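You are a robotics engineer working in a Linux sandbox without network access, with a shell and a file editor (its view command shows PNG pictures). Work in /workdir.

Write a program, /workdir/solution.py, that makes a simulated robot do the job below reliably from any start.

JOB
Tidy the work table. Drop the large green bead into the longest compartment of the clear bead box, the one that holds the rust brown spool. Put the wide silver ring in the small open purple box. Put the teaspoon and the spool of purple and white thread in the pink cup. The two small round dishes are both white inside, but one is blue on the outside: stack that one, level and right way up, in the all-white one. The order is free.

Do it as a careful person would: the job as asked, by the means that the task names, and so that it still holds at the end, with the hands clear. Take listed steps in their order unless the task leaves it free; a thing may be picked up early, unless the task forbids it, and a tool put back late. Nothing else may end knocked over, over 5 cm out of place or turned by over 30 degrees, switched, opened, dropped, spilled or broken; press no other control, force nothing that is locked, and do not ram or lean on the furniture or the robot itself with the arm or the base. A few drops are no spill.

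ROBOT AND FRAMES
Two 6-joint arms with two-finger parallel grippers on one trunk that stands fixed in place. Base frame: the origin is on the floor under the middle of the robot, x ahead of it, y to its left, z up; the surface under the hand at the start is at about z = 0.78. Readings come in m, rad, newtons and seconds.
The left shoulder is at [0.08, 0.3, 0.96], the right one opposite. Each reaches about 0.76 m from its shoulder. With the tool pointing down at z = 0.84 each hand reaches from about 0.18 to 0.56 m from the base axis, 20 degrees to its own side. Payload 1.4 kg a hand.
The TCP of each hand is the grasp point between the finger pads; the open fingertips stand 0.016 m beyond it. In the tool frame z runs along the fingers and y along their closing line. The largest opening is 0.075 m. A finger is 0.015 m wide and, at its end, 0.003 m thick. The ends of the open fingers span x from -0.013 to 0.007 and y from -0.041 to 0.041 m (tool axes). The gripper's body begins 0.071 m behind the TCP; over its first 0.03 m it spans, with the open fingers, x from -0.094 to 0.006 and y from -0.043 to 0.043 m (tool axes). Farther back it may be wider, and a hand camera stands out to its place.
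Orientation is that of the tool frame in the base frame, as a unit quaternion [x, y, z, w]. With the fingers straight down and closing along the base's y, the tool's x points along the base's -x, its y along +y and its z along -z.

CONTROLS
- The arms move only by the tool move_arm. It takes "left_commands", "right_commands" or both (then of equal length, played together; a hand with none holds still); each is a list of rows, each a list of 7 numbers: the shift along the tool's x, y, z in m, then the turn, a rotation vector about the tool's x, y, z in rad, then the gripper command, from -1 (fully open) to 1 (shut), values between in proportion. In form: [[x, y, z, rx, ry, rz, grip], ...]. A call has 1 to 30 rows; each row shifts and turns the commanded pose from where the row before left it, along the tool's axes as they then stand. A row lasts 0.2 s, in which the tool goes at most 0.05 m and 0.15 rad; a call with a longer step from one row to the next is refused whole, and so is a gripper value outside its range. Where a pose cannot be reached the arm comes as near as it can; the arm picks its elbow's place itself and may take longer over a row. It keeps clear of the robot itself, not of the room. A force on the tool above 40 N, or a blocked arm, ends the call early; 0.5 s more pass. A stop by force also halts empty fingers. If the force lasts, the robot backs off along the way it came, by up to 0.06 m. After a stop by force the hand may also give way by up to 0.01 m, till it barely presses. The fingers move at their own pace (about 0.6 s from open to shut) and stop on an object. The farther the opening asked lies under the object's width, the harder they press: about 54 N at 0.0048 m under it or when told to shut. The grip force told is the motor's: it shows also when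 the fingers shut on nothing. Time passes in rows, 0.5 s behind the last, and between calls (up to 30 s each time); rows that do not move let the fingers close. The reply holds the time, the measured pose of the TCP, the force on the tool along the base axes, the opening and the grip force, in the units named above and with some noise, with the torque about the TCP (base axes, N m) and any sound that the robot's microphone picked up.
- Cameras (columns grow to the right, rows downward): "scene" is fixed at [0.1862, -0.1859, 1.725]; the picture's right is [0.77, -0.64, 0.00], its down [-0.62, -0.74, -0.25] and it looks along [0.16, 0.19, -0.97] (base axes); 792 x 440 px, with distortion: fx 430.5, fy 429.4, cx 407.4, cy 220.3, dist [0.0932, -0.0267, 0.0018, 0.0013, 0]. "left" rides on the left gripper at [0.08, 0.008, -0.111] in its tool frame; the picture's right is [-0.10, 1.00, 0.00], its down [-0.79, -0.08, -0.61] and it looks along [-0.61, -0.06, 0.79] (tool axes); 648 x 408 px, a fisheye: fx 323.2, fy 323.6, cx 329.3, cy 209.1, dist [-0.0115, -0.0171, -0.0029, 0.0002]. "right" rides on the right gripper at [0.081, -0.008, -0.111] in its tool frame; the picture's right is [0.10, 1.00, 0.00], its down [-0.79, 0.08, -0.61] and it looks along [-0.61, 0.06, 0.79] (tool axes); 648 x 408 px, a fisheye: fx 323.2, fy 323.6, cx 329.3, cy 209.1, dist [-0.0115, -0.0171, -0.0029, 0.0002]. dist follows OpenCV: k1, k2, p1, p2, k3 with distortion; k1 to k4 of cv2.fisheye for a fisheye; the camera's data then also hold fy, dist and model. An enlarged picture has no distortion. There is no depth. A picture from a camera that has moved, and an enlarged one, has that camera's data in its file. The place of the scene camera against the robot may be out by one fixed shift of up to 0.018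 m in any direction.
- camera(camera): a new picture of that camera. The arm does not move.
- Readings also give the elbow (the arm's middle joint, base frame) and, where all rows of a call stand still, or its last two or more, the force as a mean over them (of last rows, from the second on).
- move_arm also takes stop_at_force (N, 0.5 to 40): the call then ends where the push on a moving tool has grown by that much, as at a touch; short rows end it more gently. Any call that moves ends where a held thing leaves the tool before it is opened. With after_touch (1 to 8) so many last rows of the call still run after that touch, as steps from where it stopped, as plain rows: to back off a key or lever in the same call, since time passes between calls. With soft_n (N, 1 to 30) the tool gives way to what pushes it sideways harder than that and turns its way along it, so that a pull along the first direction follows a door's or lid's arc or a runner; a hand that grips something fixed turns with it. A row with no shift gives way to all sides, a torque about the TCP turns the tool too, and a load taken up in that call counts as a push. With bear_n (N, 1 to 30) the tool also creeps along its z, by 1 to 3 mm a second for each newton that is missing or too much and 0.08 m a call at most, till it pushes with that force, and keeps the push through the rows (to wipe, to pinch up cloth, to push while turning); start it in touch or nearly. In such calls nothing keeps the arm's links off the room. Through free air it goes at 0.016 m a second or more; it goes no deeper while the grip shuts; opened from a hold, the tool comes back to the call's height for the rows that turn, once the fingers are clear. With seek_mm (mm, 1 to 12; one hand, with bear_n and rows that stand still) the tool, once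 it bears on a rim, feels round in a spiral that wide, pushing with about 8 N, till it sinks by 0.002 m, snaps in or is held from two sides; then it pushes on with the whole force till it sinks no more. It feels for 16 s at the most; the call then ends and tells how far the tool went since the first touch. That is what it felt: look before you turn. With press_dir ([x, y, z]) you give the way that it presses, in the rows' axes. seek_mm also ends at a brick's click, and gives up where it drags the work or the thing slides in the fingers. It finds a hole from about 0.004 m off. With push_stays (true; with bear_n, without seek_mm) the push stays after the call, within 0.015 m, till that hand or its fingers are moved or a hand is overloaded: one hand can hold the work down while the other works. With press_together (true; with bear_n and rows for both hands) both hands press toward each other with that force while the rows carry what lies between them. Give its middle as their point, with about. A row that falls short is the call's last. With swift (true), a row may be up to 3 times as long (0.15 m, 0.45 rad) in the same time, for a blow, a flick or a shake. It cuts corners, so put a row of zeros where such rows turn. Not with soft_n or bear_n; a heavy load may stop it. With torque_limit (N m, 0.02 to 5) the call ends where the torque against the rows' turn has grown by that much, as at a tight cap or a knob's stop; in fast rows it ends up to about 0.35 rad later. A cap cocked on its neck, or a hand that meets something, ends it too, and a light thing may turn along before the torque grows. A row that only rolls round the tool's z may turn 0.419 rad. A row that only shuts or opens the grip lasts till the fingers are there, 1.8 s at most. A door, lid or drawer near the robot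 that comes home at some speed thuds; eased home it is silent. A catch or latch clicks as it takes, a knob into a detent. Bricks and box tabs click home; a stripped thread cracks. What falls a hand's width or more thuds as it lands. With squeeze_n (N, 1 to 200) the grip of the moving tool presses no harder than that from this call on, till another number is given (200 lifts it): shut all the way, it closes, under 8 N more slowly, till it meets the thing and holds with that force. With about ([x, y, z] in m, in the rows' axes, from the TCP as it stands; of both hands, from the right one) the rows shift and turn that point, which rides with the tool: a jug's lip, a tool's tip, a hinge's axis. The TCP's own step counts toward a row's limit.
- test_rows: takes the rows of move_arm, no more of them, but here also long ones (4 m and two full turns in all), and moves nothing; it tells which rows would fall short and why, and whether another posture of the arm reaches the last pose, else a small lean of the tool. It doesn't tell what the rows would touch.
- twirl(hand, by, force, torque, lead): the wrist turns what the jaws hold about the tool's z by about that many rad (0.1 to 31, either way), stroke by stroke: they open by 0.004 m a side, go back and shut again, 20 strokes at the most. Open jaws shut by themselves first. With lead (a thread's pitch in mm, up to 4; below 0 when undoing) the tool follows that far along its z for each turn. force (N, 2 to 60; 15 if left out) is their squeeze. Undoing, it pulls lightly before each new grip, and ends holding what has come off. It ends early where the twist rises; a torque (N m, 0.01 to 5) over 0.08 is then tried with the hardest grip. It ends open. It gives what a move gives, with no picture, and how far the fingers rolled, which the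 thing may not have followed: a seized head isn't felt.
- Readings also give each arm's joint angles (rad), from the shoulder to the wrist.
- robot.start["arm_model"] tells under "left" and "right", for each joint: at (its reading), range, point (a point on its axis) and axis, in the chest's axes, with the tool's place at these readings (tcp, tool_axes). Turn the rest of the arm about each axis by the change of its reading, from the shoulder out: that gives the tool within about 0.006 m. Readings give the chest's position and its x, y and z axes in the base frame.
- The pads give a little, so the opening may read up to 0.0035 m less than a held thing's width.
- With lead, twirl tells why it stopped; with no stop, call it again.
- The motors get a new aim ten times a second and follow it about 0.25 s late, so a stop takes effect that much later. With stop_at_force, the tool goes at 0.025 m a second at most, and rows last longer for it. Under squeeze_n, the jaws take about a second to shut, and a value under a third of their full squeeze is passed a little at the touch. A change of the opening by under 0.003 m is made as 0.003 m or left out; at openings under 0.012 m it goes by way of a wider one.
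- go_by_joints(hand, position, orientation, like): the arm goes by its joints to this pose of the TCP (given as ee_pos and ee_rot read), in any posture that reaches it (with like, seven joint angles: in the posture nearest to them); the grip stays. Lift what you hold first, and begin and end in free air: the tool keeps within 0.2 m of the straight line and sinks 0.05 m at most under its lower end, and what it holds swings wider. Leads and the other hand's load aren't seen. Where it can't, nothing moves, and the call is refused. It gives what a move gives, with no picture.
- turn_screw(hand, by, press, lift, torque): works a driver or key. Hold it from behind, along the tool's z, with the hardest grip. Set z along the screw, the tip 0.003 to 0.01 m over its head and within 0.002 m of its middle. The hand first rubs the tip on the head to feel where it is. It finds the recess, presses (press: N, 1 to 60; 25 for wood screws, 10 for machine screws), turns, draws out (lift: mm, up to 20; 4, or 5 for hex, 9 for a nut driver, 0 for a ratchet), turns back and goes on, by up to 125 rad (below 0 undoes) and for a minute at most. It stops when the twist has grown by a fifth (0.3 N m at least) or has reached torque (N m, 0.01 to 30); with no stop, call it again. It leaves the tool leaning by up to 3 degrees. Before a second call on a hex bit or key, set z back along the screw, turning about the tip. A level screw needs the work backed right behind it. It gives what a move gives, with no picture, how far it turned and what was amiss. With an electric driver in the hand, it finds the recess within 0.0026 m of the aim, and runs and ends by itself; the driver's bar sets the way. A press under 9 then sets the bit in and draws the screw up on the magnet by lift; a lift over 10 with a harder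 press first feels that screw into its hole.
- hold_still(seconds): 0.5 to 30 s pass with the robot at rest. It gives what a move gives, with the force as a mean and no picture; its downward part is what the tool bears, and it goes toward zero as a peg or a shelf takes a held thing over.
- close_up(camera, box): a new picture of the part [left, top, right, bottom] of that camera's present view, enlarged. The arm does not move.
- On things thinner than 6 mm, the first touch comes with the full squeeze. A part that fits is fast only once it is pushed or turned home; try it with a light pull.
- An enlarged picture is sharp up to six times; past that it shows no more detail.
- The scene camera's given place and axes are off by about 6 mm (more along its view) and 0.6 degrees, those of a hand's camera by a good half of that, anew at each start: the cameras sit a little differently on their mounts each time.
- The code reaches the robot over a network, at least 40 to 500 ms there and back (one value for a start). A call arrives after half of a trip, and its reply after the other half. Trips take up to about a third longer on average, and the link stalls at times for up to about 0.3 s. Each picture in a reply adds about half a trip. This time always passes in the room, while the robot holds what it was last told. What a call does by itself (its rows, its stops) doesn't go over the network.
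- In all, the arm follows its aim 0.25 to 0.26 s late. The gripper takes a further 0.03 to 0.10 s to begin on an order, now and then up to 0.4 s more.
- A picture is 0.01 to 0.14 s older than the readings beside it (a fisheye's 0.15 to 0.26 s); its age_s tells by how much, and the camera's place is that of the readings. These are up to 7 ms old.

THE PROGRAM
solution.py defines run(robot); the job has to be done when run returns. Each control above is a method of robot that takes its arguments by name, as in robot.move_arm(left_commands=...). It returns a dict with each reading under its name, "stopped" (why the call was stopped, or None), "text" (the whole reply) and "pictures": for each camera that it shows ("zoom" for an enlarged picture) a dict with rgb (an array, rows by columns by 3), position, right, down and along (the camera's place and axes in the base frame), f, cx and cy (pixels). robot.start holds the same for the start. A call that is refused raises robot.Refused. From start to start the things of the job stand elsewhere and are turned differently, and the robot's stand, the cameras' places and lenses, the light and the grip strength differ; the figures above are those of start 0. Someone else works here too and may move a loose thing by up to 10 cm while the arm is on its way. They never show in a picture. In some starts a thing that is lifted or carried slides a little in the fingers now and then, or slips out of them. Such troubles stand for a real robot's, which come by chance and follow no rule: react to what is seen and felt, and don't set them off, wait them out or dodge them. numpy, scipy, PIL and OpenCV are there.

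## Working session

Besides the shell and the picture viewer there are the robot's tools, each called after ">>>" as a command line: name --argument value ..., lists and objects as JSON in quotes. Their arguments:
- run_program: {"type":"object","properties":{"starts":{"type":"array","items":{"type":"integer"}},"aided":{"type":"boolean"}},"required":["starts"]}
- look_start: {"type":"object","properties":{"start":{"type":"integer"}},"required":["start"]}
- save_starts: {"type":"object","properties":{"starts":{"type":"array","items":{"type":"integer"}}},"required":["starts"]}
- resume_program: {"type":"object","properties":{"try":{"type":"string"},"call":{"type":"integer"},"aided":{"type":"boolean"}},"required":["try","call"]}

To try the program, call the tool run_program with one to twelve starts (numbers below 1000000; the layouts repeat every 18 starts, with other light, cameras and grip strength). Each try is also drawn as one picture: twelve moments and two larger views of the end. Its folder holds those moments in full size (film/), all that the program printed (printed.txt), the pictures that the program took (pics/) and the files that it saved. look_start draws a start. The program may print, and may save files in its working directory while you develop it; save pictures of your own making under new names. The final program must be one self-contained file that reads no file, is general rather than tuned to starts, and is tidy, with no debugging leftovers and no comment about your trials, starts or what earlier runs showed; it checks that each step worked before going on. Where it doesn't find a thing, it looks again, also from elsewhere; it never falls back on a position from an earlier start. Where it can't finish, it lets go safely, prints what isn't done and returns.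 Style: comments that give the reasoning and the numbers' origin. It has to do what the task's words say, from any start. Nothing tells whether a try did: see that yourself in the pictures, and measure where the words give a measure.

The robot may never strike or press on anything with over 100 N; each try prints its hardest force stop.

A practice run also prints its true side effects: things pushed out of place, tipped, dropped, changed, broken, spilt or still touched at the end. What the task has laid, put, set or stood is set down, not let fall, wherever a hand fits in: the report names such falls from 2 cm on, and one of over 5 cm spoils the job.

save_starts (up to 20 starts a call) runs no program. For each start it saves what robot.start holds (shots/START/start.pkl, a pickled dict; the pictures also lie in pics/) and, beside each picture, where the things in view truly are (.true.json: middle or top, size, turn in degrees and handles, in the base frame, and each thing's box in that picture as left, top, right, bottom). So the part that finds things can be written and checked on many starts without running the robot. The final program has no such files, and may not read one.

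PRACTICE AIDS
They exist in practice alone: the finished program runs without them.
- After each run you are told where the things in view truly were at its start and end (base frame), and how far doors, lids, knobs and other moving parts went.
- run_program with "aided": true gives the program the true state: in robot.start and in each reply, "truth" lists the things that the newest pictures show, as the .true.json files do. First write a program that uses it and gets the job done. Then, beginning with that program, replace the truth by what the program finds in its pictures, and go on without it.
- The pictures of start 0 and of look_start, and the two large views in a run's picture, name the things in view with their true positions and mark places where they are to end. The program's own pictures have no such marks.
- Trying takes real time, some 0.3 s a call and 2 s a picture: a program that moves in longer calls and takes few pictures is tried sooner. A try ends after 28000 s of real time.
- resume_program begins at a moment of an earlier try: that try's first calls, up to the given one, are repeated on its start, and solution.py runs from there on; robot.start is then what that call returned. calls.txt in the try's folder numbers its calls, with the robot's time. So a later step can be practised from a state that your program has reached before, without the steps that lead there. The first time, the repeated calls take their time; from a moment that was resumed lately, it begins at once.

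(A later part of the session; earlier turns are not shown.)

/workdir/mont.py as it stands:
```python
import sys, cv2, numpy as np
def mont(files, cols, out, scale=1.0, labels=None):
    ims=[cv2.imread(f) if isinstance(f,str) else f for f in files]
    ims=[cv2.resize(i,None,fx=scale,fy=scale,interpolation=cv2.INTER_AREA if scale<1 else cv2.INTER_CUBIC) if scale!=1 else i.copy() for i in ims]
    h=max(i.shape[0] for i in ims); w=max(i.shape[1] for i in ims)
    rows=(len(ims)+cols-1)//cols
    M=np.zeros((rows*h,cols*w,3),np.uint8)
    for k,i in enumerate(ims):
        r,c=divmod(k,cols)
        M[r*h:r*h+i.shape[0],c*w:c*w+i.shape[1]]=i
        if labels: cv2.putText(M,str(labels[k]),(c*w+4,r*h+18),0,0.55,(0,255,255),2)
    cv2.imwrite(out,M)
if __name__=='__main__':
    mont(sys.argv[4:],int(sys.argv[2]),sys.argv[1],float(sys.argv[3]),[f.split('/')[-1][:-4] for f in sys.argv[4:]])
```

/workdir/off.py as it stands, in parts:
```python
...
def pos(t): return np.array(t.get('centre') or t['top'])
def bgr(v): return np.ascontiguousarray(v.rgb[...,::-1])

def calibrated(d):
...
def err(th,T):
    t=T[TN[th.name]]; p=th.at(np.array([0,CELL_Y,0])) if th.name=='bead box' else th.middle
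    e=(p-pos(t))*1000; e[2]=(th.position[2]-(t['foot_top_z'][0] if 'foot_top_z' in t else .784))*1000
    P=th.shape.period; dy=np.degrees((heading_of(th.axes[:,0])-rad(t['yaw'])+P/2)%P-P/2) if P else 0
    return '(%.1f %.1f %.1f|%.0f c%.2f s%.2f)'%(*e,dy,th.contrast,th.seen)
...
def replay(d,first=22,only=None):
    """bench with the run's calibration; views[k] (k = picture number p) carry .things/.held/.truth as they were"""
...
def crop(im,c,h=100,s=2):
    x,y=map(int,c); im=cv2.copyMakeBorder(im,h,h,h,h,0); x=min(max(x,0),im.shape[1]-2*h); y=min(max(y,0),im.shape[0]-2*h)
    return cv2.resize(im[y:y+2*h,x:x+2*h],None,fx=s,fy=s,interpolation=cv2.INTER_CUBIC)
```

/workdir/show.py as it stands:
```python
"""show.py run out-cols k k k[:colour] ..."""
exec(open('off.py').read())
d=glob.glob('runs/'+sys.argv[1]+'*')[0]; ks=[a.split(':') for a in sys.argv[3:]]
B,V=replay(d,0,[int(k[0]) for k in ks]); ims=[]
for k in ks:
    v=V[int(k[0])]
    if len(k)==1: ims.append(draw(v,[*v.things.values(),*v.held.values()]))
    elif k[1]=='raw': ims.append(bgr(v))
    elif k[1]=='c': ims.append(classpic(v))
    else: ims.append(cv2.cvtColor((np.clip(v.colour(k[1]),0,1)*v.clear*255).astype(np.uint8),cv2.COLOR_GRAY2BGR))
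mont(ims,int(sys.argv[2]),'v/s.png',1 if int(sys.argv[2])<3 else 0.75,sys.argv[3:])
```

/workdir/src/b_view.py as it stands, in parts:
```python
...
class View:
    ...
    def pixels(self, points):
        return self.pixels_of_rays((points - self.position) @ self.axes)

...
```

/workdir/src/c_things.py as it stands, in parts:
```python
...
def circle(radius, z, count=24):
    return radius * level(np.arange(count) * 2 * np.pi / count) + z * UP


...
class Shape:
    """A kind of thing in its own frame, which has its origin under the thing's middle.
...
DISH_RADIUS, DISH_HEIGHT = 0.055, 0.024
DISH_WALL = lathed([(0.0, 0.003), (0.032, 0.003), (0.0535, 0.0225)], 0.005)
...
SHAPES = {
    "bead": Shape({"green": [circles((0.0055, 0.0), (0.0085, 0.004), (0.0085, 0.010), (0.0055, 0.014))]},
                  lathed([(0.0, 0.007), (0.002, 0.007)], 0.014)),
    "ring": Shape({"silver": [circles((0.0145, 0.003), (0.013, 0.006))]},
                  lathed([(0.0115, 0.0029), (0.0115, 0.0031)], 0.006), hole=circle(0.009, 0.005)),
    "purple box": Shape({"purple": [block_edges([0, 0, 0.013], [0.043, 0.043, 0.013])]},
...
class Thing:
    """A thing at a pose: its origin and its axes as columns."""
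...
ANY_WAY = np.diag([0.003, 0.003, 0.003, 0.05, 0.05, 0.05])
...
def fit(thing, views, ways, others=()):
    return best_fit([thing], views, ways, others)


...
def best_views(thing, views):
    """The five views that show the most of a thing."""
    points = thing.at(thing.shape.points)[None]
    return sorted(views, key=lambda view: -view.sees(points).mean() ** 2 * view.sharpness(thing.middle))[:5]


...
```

```bash
cd /workdir; sed -n '/GRASP blue/,$p' runs/009*/trace.txt | cut -c1-220
```

```text
110 p32 216.3 GRASP blue dish left [ 0.62  -0.092  0.829] h-44 t48 camz+74 cpu0
111 p32 217.4   opening l (0.017,) 0.0166 0.2 [0.245  0.5253 0.9746]
113 p33 223.1   look l (0.0 0.0 0.0)
113 p33 223.1 follow_up True blue dish [ 0.663 -0.141  0.828] c0.56 s1.00 err(4.5 -5.9 14.1)
115 p33 225.9   settle l (1.0 0.5 1.9) lead (1.5 1.5 -5.0) rot [0.2 0.1 0. ] z0.8507 F [-5.  5.  2.]
116 p33 227.2   settle l (-0.2 1.1 -0.1) lead (1.5 1.5 -5.0) rot [0.4 0.3 0.1] z0.8428 F [-6.  4.  1.]
117 p34 227.2   look l (0.0 0.0 0.0)
117 p34 227.2 follow_up True blue dish [ 0.662 -0.142  0.828] c0.66 s0.90 err(3.7 -6.6 14.1)
118 p34 229.0   settle l (0.7 0.4 0.4) lead (1.5 1.5 -5.0) rot [0.3 0.2 0.3] z0.8328 F [-6.  4.  1.]
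119 p34 230.2   settle l (0.3 -0.1 -0.2) lead (1.5 1.5 -5.0) rot [0.3 0.2 0.3] z0.8294 F [-12.  10.   2.]
120 p34 231.3   opening l (0.0, 45) 0.0099 40.8 [ 0.6247 -0.0984  0.8299]
121 p34 233.1 PLACE blue dish 6 [ 0.32  -0.114  0.815] h-67 t48 camz+74 low0.813 held (-4.0 36.5 43.2) [0.71 0.47 0.53] [-0.    0.74 -0.67] c0.00 open 0.0099 (2.3 -4.2 15.8)
124 p34 238.7   settle l (2.4 -0.3 3.4) lead (8.5 -6.5 15.0) rot [-0.9 -0.7  0.2] z0.8613 F [-0.  1. -2.]
125 p35 238.7   look l (-1.9 6.0 -5.2)
127 p36 242.4   look r (0.3 -1.2 1.4)
127 p36 242.4 follow_up True white dish [ 0.337 -0.168  0.792] c0.88 s0.73 err(-0.5 1.3 0.0)
128 p36 246.1 PLACE blue dish 5 [ 0.32  -0.114  0.815] h-67 t48 camz+74 low0.813 held (-4.0 36.5 43.2) [0.71 0.47 0.53] [-0.    0.74 -0.67] c0.00 open 0.0099 (1.4 0.7 7.2)
131 p36 249.2   settle l (-0.4 0.0 0.2) lead (9.5 -8.9 19.1) rot [-0.4 -0.1  0. ] z0.8646 F [ 0. -0. -2.]
134 p36 252.9   settle l (-0.6 -0.2 -0.3) lead (6.6 -5.2 8.6) rot [ 0.4  0.4 -0. ] z0.8451 F [-0. -0.  0.]
135 p36 254.6   settle l (-0.5 0.4 -0.5) lead (6.6 -5.2 8.6) rot [ 0.4  0.3 -0.1] z0.8253 F [ 0. -0.  1.]
139 p36 259.0   settle l (-0.4 2.3 -1.9) lead (3.0 -1.2 4.6) rot [0.7 0.5 0. ] z0.8167 F [ 1. -1. -2.]
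140 p36 260.0   opening l (0.020900000000000002,) 0.021 0.0 [ 0.3215 -0.1193  0.821 ]
145 p37 272.5   look r (1.7 -1.3 0.3)
147 p38 278.1   look r (2.3 -2.5 0.8)
147 p38 278.1 follow_up False white dish [ 0.337 -0.168  0.792] c0.88 s0.73 err(0.5 -0.7 0.0)
147 p38 278.1 find_again white dish
149 p39 281.1   look r (1.4 -1.8 -0.5)
149 p39 281.1 follow_up False white dish [ 0.337 -0.168  0.792] c0.88 s0.73 err(0.5 -0.7 0.0)
151 p40 284.9   look r (-0.3 -2.7 -0.9)
151 p40 284.9 follow_up False white dish [ 0.337 -0.168  0.792] c0.88 s0.73 err(0.5 -0.7 0.0)
153 p41 289.2   look r (1.6 1.1 -0.9)
153 p41 289.2 follow_up False white dish [ 0.337 -0.168  0.792] c0.88 s0.73 err(0.5 -0.7 0.0)
156 p42 296.0   look l (0.9 0.1 0.5)
158 p43 300.3   look l (0.4 -0.7 0.4)
160 p44 304.6   look l (0.7 0.2 0.1)
162 p45 307.3   look l (-0.4 -1.0 0.9)
164 p46 310.2   look l (-0.4 -0.1 -0.5)
166 p47 314.7   look l (-1.4 1.2 -1.5)
168 p48 318.9   look l (0.5 0.7 -0.9)
170 p49 323.2   look l (-0.7 -0.1 -0.9)
172 p50 329.3   look l (1.0 1.0 -1.0)
174 p51 332.0   look l (-0.3 -1.3 0.1)
176 p52 336.1   look l (1.6 0.3 -1.4)
179 p53 342.6   look r (1.0 0.7 0.4)
181 p54 346.9   look r (1.8 0.6 0.5)
183 p55 351.3   look r (1.3 0.2 -0.3)
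185 p56 354.0   look r (-1.1 2.8 -0.3)
187 p57 357.0   look r (-0.0 -0.7 -0.9)
189 p58 361.5   look r (-1.1 -2.2 -2.1)
191 p59 365.6   look r (-0.2 -0.9 -0.7)
193 p60 370.0   look r (-0.4 -0.0 0.2)
195 p61 376.2   look r (-0.2 -1.5 0.7)
197 p62 379.0   look r (-0.1 0.9 1.3)
199 p63 383.2   look r (0.4 -0.7 -0.9)
202 p64 393.5   look l (0.0 0.0 0.0)
204 p65 397.1   look l (-0.7 -1.9 -3.0)
204 p65 397.1 follow_up True white dish [0.742 0.41  0.792] c0.41 s1.00 err(404.9 576.5 0.0)
204 p65 397.1 DONE blue dish False blue dish [ 0.339 -0.173  0.821] c0.00 s0.00 err(0.3 -2.1 18.3)
204 p65 397.1 DONE blue dish False blue dish [ 0.339 -0.173  0.821] c0.00 s0.00 err(0.3 -2.1 18.3)
205 p65 401.5 GRASP spool right [ 0.337 -0.047  0.806] h94 t32 camz+50 cpu2
206 p65 404.8   opening r (0.056,) 0.056 0.1 [ 0.2481 -0.5134  0.9794]
208 p66 409.2   look r (0.5 -4.3 -0.8)
208 p66 409.2 follow_up True spool [ 0.334 -0.011  0.799] c0.89 s1.00 err(0.5 -0.3 0.0) -0
210 p66 412.4   settle r (-1.0 -0.4 2.5) lead (-5.2 -1.4 -1.3) rot [ 0.   0.1 -0.1] z0.8487 F [-0. -0. -1.]
211 p66 413.6   settle r (-1.2 -1.5 -0.4) lead (-5.2 -1.4 -1.3) rot [-0.2  0.4  0. ] z0.8320 F [ 1. -1.  2.]
212 p67 413.6   look r (0.6 -4.9 -0.4)
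212 p67 413.6 follow_up True spool [ 0.335 -0.01   0.799] c0.87 s1.00 err(0.6 1.4 0.0) -0
216 p67 419.2   settle r (0.9 -0.1 1.0) lead (-2.1 -2.5 2.3) rot [ 0.2 -0.3  0. ] z0.8125 F [-3. -1.  0.]
220 p67 423.6   settle r (2.6 1.2 1.9) lead (-3.1 -5.1 -1.2) rot [ 0.2 -0.2 -0.2] z0.8038 F [-2. -1. -0.]
221 p67 425.4   opening r (0.0, 25) 0.0381 21.0 [ 0.3354 -0.0472  0.8039]
222 p67 427.6 PLACE spool 1 [0.464 0.011 0.876] h104 t44 camz+135 low0.792 held (-28.2 -0.0 24.2) [-0.84 -0.    0.54] [-0.54 -0.   -0.84] c0.00 open 0.0381 (0.5 -1.5 -0.3) 2
224 p67 434.9   settle r (0.1 -1.1 0.7) lead (-0.2 -2.8 -0.7) rot [ 0.5  0.2 -0.2] z0.9583 F [-5. -1. -0.]
225 p68 434.9   look r (0.4 -0.3 -1.2)
227 p69 439.1   look l (0.3 2.9 -1.0)
227 p69 439.1 follow_up True cup [ 0.463 -0.001  0.818] c0.83 s0.95 err(0.8 2.2 -0.5)
228 p69 443.2 PLACE spool -2 [0.464 0.01  0.88 ] h104 t48 camz+133 low0.798 held (-27.6 -0.0 21.4) [-0.87 -0.    0.49] [-0.49  0.   -0.87] c0.00 open 0.0381 (2.3 -0.7 2.0) 10
233 p69 448.8   settle r (-0.2 0.2 -0.6) lead (-0.8 -2.9 12.3) rot [ 0.  -0.2 -0.2] z0.9575 F [-3.  0. -2.]
235 p69 451.8   settle r (0.6 0.5 0.6) lead (-2.3 -3.2 1.8) rot [-0.2  0.3  0.2] z0.9254 F [-9. -2. -0.]
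237 p69 454.6   settle r (-0.6 -0.4 -0.8) lead (-2.9 -3.5 -1.3) rot [-0.3  0.6  0.2] z0.8961 F [0. 1. 1.]
238 p69 456.3   settle r (-0.6 -0.4 -0.5) lead (-2.9 -3.5 -1.3) rot [-0.2  0.4  0.2] z0.8803 F [-0.  0.  1.]
239 p69 457.3   opening r (0.049100000000000005,) 0.049 0.0 [0.4645 0.0108 0.8803]
242 p70 461.3   look r (0.8 -0.6 -0.4)
245 p71 469.3   look l (-0.1 2.2 -0.8)
245 p71 469.3 follow_up True cup [ 0.463 -0.002  0.818] c0.74 s0.95 err(0.9 0.9 -0.5)
245 p71 469.3 DONE spool True spool [0.46  0.006 0.832] c0.51 s0.65 err(-3.4 3.8 3.5) 33
246 p71 473.7 GRASP spoon right [0.293 0.104 0.796] h-18 t9 camz+123 cpu1
247 p71 476.1   opening r (0.028,) 0.028 0.0 [ 0.2492 -0.5145  0.9751]
249 p72 482.5   look r (1.8 -3.6 -3.2)
249 p72 482.5 follow_up True spoon [0.318 0.096 0.787] c0.62 s1.00 err(-0.4 1.8 0.2) -0
254 p72 488.8   settle r (-0.3 -1.1 -1.3) lead (-3.5 -1.0 5.9) rot [0.2 0.1 0. ] z0.8391 F [ 1.  7. -0.]
256 p72 491.1   settle r (1.1 1.3 0.4) lead (-5.2 -5.6 -3.3) rot [-0.2  0.   0.1] z0.8193 F [1. 1. 2.]
257 p73 491.1   look r (2.3 -4.5 -3.1)
257 p73 491.1 follow_up True spoon [0.318 0.096 0.787] c0.49 s0.96 err(0.0 1.8 0.2) -0
259 p73 494.9   settle r (0.4 0.6 -0.3) lead (-4.6 -5.3 -4.6) rot [-0.3  0.   0.1] z0.8033 F [ 0. -1.  2.]
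263 p73 499.3   settle r (-0.2 -0.1 -2.4) lead (-3.9 -6.5 -9.6) rot [-0.3  0.1  0.1] z0.7982 F [-2. -4.  5.]
264 p73 501.1   opening r (0.0, 25) 0.007 26.7 [0.2934 0.1029 0.7985]
265 p73 503.1 PLACE spoon -3 [ 0.489 -0.017  0.885] h-29 t68 camz-33 low0.790 held (23.6 -0.0 15.6) [0.98 0.   0.17] [ 0.17  0.   -0.98] c0.00 open 0.007 (-0.4 -0.2 1.4) 1
270 p73 513.9   settle r (-0.3 0.9 -0.4) lead (-1.2 -5.6 13.1) rot [ 0.5 -0.4  0.2] z0.9887 F [ 0. -2. -4.]
271 p74 513.9   look r (0.0 0.0 0.0)
273 p75 518.1   look l (0.1 2.5 -1.9)
273 p75 518.1 follow_up True cup [ 0.463 -0.001  0.818] c0.76 s0.80 err(1.2 2.4 -0.5)
274 p75 522.7 PLACE spoon -3 [ 0.489 -0.016  0.885] h-29 t68 camz-33 low0.790 held (23.6 -0.0 15.6) [0.98 0.   0.17] [ 0.17  0.   -0.98] c0.00 open 0.007 (3.4 -3.0 4.9) 1
279 p75 528.0   settle r (-0.2 -0.4 -3.3) lead (-0.8 -5.5 1.5) rot [-0.3  0.4  0.1] z0.9915 F [-2. -0.  1.]
284 p75 534.6   settle r (2.2 -2.2 4.6) lead (-2.9 0.0 -1.8) rot [-0.2 -1.6 -0.6] z0.9424 F [-2. -5. -1.]
289 p75 541.0   settle r (-0.0 1.0 1.9) lead (-2.3 -7.5 -2.0) rot [ 0.2 -0.3 -0.2] z0.9038 F [-1.  1.  1.]
291 p75 543.9   settle r (-1.1 -1.0 -2.9) lead (-3.0 -7.9 -6.0) rot [-0.2  0.3 -0.1] z0.8881 F [-1. -0.  4.]
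292 p75 544.8   opening r (0.018,) 0.0179 0.1 [ 0.4892 -0.0155  0.8839]
295 p76 553.4   look r (1.9 -2.2 -0.5)
298 p77 563.6   look l (1.7 1.7 -1.4)
298 p77 563.6 follow_up True cup [ 0.464 -0.002  0.818] c0.55 s0.92 err(1.8 1.0 -0.5)
298 p77 563.6 DONE spoon True spoon [ 0.433 -0.014  0.856] c0.37 s0.92 err(-39.3 -6.0 -19.0) 151
```

```bash
cd /workdir; sed -n '/GRASP bead/,/DONE bead/p' runs/009*/trace.txt | cut -c1-220; python3 show.py 009 2 33 36 38 69 71 77
```

```text
 48 p22  80.5 GRASP bead left [0.418 0.227 0.798] h-45 t12 camz+92 cpu10
 49 p22 111.6   opening l (0.036,) 0.036 0.0 [0.2458 0.5243 0.9818]
 51 p23 114.8   look l (-1.2 1.6 0.6)
 51 p23 114.8 follow_up True bead [0.42  0.224 0.787] c0.97 s1.00 err(1.3 0.7 0.0)
 54 p23 119.1   settle l (-0.8 0.2 0.4) lead (4.4 -0.8 0.3) rot [ 0.2  0.2 -0. ] z0.8395 F [-5.  1. -0.]
 56 p23 121.4   settle l (-0.3 0.5 0.2) lead (2.3 -0.3 -2.4) rot [-0.1  0.2  0.1] z0.8217 F [0. 0. 2.]
 57 p24 121.4   look l (-1.9 1.7 0.7)
 57 p24 121.4 follow_up True bead [0.42  0.224 0.787] c0.97 s1.00 err(1.3 0.7 0.0)
 59 p24 124.9   settle l (0.5 0.1 1.0) lead (0.9 1.0 -3.3) rot [ 0. -0.  0.] z0.8041 F [-0. -1.  1.]
 60 p24 126.1   settle l (-0.2 0.2 0.7) lead (0.9 1.0 -3.3) rot [0. 0. 0.] z0.7972 F [1. 1. 4.]
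 61 p24 128.0   opening l (0.0, 25) 0.0173 21.5 [0.4175 0.2257 0.7971]
 62 p24 130.0 PLACE bead -9 [0.653 0.089 0.829] h-29 t48 camz+18 low0.814 held (-1.2 0.0 10.6) [-0.69  0.71  0.15] [-0.21 -0.   -0.98] c0.00 open 0.0173 (2.2 1.7 0.6)
 64 p24 135.6   settle l (-0.2 0.6 -1.3) lead (4.3 -3.0 -1.0) rot [-0.   0.4  0.1] z0.8889 F [-11.   4.  -0.]
 65 p25 135.6   look l (0.0 0.0 0.0)
 65 p25 135.6 follow_up True bead box [0.673 0.142 0.784] c0.60 s0.89 err(12.9 -8.1 -2.0) -1
 65 p25 135.6 PLACE bead -9 [0.664 0.081 0.829] h-29 t48 camz+18 low0.814 held (-1.2 0.0 10.6) [-0.69  0.71  0.15] [-0.21 -0.   -0.98] c0.00 open 0.0173 (2.7 -2.2 2.4)
 68 p25 140.1   settle l (-0.3 -0.0 -1.1) lead (2.9 0.5 -3.9) rot [ 0.1  0.3 -0. ] z0.8886 F [-3.  0.  0.]
 70 p25 143.0   settle l (-1.4 0.3 -0.0) lead (5.1 -0.2 -2.6) rot [ 0.1 -0.1  0. ] z0.8642 F [ 5. -1.  1.]
 71 p25 144.9   settle l (-0.5 -0.1 0.0) lead (5.1 -0.2 -2.6) rot [-0.1 -0.6  0.1] z0.8408 F [-5.  2.  1.]
 75 p25 149.6   settle l (-4.4 1.1 -6.7) lead (1.1 0.5 -6.6) rot [ 0.6  1.  -0.1] z0.8359 F [4. 0. 1.]
 76 p25 150.7   opening l (0.0283,) 0.0282 0.0 [0.667  0.0766 0.8363]
 79 p26 157.1   look l (-0.3 0.0 -0.5)
 81 p27 164.5   look l (-1.2 2.9 -1.4)
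 81 p27 164.5 follow_up True bead box [0.665 0.147 0.784] c0.70 s0.84 err(1.7 -1.9 -2.0) 2
 81 p27 164.5 DONE bead True bead [0.676 0.068 0.793] c0.90 s1.00 err(1.1 0.1 0.0)
```

View /workdir/v/s.png

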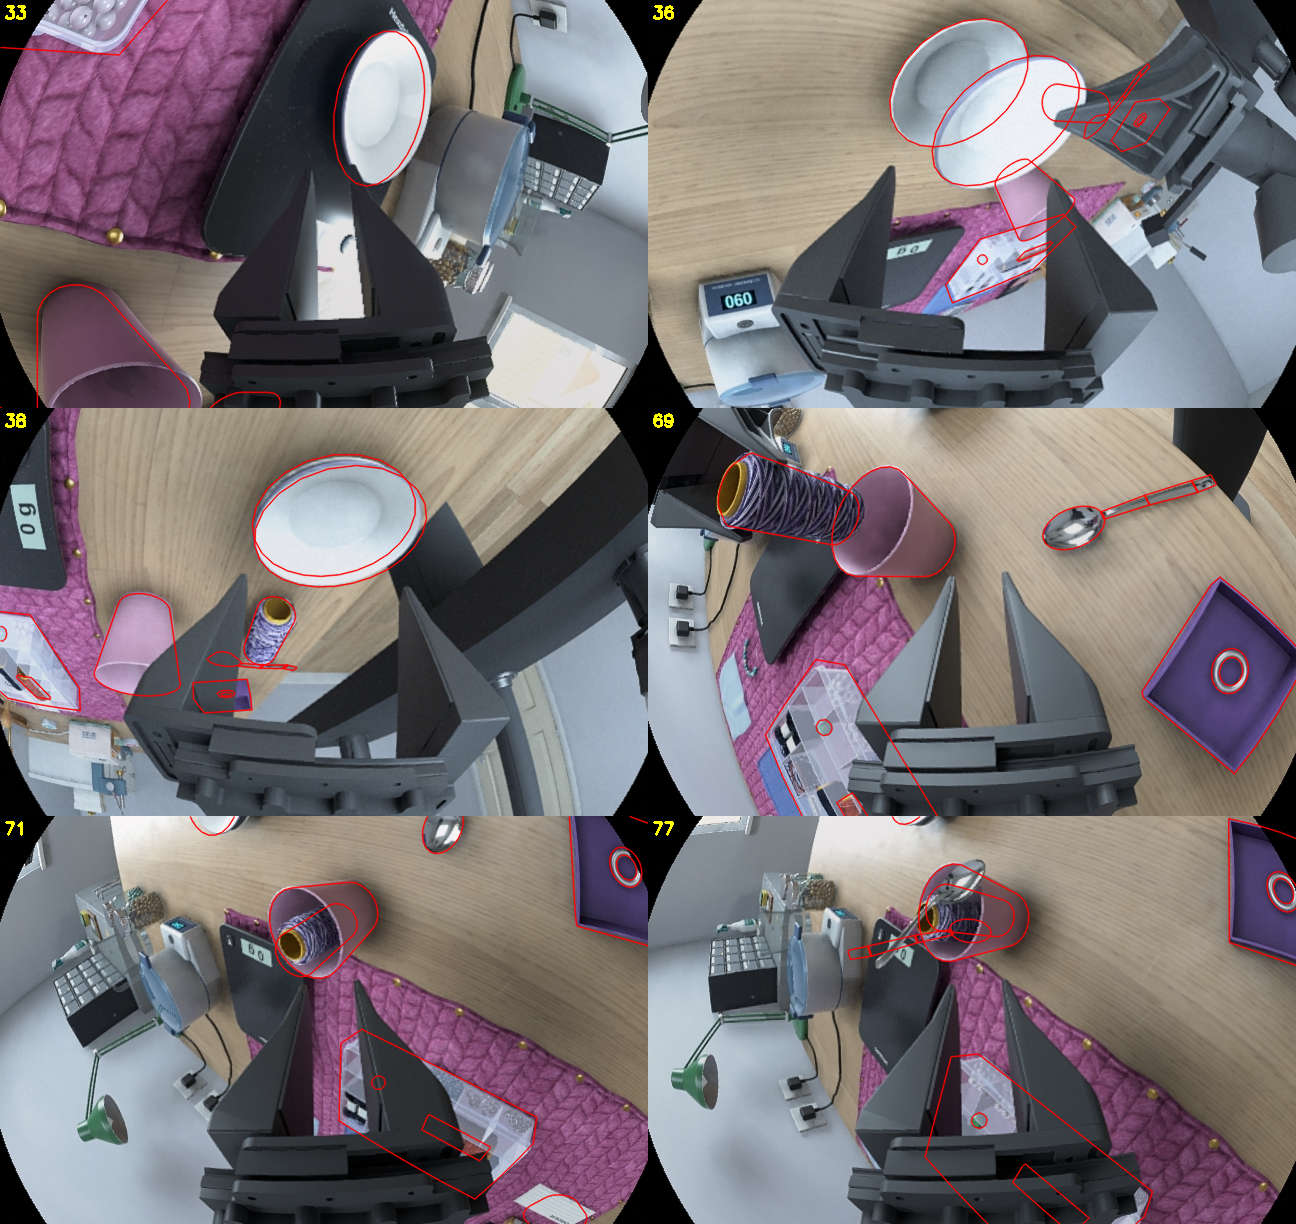

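```bash
cd /workdir; python3 show.py 009 2 74 75 75:silver 76 70 73
```

```text
(no output)
```

View /workdir/v/s.png

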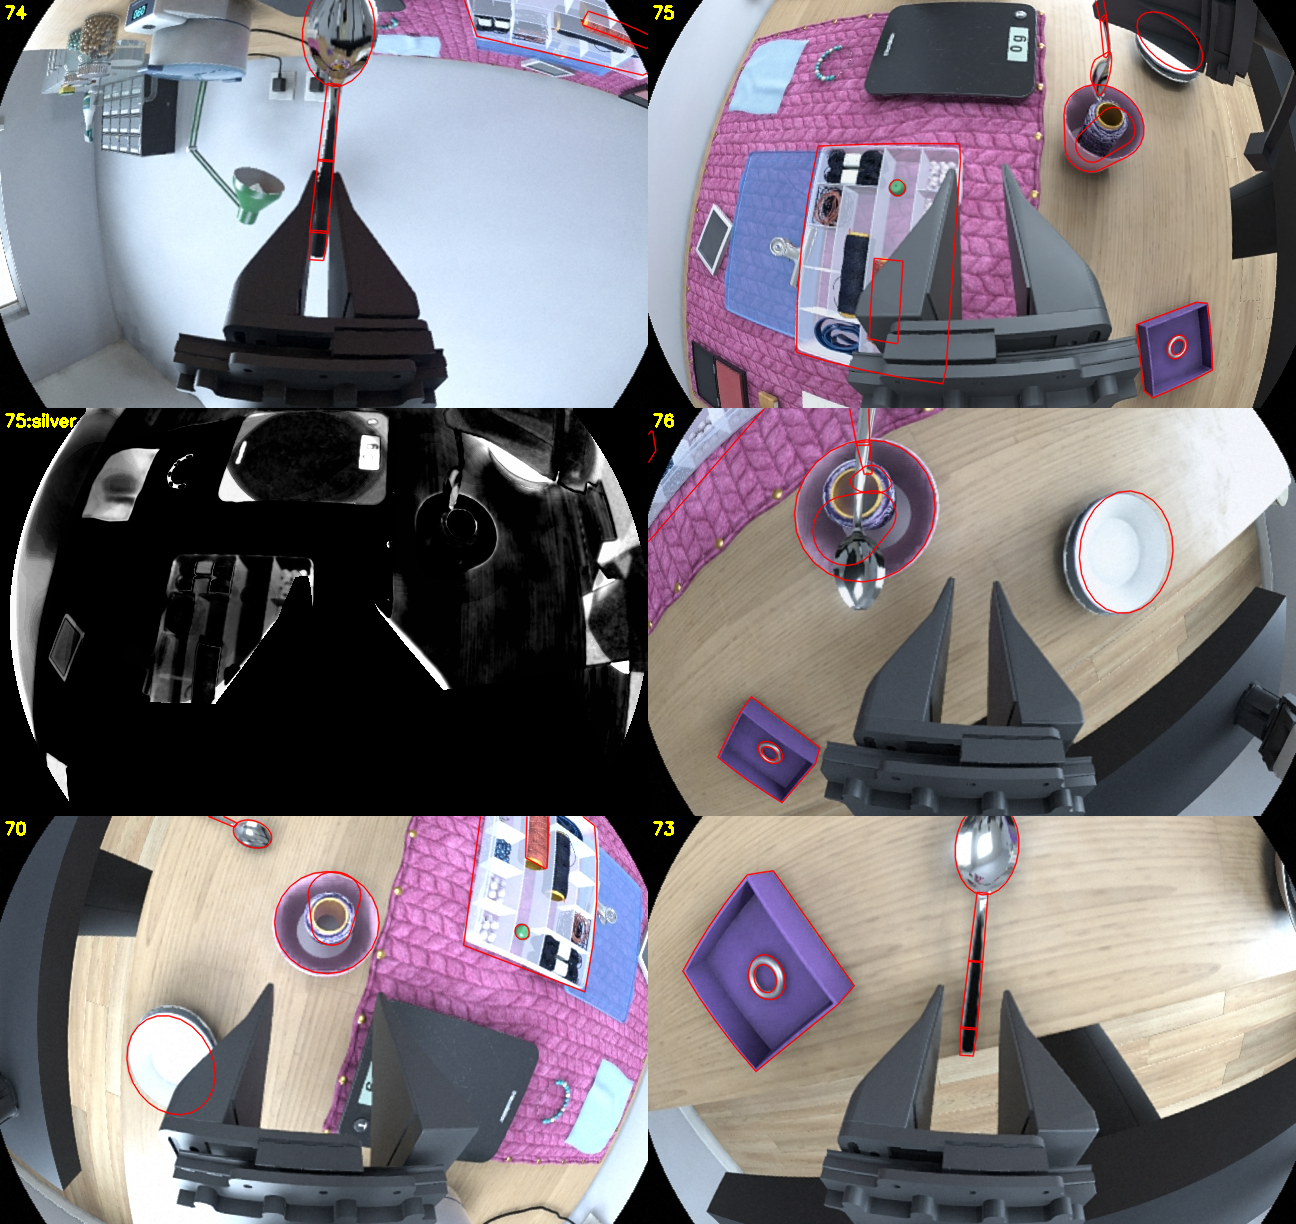

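```bash
cd /workdir; cat > t15.py <<'E'
exec(open('off.py').read())
B,V=replay('runs/009_start0',0)
for k in (35,36,37,38,70,77):
    print(k,{n:{a:b for a,b in V[k].truth[n].items() if a not in('name','box','boxes')} for n in (('blue',) if k<70 else ('spool','spoon'))})
print(V[1].truth['blue'])
ims=[crop(bgr(V[k]),V[k].pixels(pos(V[k].truth['blue'])),70,3) for k in (38,53,59,62,70,76,50,49)]
mont(ims,4,'v/s.png',0.75)
E
python3 t15.py
```

```text
35 {'blue': {'centre': [0.332, -0.162, 0.845], 'size': [0.11, 0.11, 0.024], 'yaw': -113.0, 'tilt': 3, 'foot_top_z': [0.828, 0.861]}}
36 {'blue': {'centre': [0.333, -0.162, 0.845], 'size': [0.11, 0.11, 0.024], 'yaw': -113.0, 'tilt': 3, 'foot_top_z': [0.828, 0.861]}}
37 {'blue': {'centre': [0.339, -0.171, 0.803], 'size': [0.11, 0.11, 0.024], 'yaw': -113.0, 'tilt': 0, 'foot_top_z': [0.791, 0.815]}}
38 {'blue': {'centre': [0.339, -0.171, 0.803], 'size': [0.11, 0.11, 0.024], 'yaw': -113.0, 'tilt': 0, 'foot_top_z': [0.791, 0.815]}}
70 {'spool': {'centre': [0.463, 0.002, 0.829], 'size': [0.091, 0.038, 0.038], 'yaw': -94.0, 'tilt': 90, 'foot_top_z': [0.784, 0.875]}, 'spoon': {'centre': [0.318, 0.094, 0.787], 'size': [0.14, 0.029, 0.014], 'yaw': -19.0, 'tilt': 0, 'foot_top_z': [0.78, 0.794], 'handles': [[0.3, 0.1, 0.787]]}}
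77 {'spool': {'centre': [0.47, -0.004, 0.829], 'size': [0.091, 0.038, 0.038], 'yaw': -23.0, 'tilt': 90, 'foot_top_z': [0.784, 0.875]}, 'spoon': {'centre': [0.472, -0.008, 0.875], 'size': [0.14, 0.029, 0.014], 'yaw': 148.0, 'tilt': 14, 'foot_top_z': [0.85, 0.899], 'handles': [[0.488, -0.018, 0.879]]}}
{'name': 'dish for finished pieces', 'centre': [0.658, -0.135, 0.814], 'size': [0.11, 0.11, 0.024], 'yaw': -90.0, 'tilt': 0, 'foot_top_z': [0.802, 0.826]}
```

View /workdir/v/s.png

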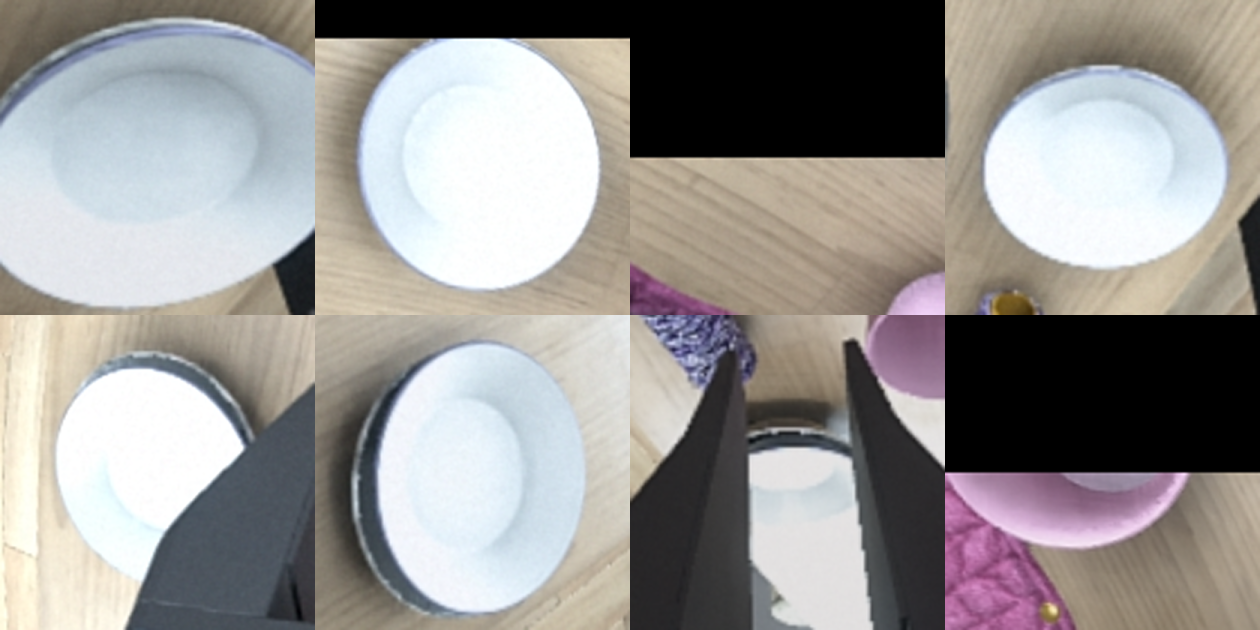

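```bash
cd /workdir; cat > t16.py <<'E'
exec(open('off.py').read())
# dish rim radius / height from survey views, several runs
for d in sorted(glob.glob('runs/007*')):
    log,arms,views,T=calibrated(d)
    t=T['blue']; p=pos(t).copy(); p[2]=.802
    out=[]
    for r in (0.052,0.053,0.054,0.055,0.056):
        SHAPES['blue dish']=Shape({"white":[circle(r,DISH_HEIGHT,48)]},DISH_WALL)
        th=Thing('blue dish',p,np.eye(3)); f=fit(th,best_views(th,views),ANY_WAY[:3]); out.append('%.3f %s'%(r,err(f,T)))
    print(d,*out,sep='\n  ')
E
python3 t16.py
```

```text
runs/007_start0
  0.052 (-3.3 -1.4 3.5|0 c0.82 s1.00)
  0.053 (-2.1 -0.3 3.1|0 c0.89 s1.00)
  0.054 (-0.8 -0.5 1.7|0 c0.91 s1.00)
  0.055 (0.2 0.1 0.5|0 c0.91 s1.00)
  0.056 (1.3 -0.1 -0.2|0 c0.89 s1.00)
runs/007_start2
  0.052 (-2.5 1.8 3.3|0 c0.88 s1.00)
  0.053 (-0.8 1.3 2.4|0 c0.89 s1.00)
  0.054 (1.0 1.2 1.8|0 c0.91 s1.00)
  0.055 (3.1 0.7 0.7|0 c0.90 s1.00)
  0.056 (4.4 0.4 0.3|0 c0.89 s1.00)
runs/007_start7
  0.052 (-5.0 -0.3 2.5|0 c0.83 s1.00)
  0.053 (-3.4 -0.5 1.5|0 c0.88 s1.00)
  0.054 (-2.1 0.0 0.9|0 c0.92 s1.00)
  0.055 (-0.8 0.4 0.3|0 c0.92 s1.00)
  0.056 (-0.4 0.2 0.3|0 c0.90 s1.00)
runs/007_start9
  0.052 (-2.5 -1.4 4.7|0 c0.86 s1.00)
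  0.053 (-0.8 -0.9 3.5|0 c0.90 s1.00)
  0.054 (0.9 -0.5 2.2|0 c0.92 s1.00)
  0.055 (2.7 -0.0 0.8|0 c0.92 s1.00)
  0.056 (4.3 -0.1 -0.5|0 c0.91 s1.00)
```

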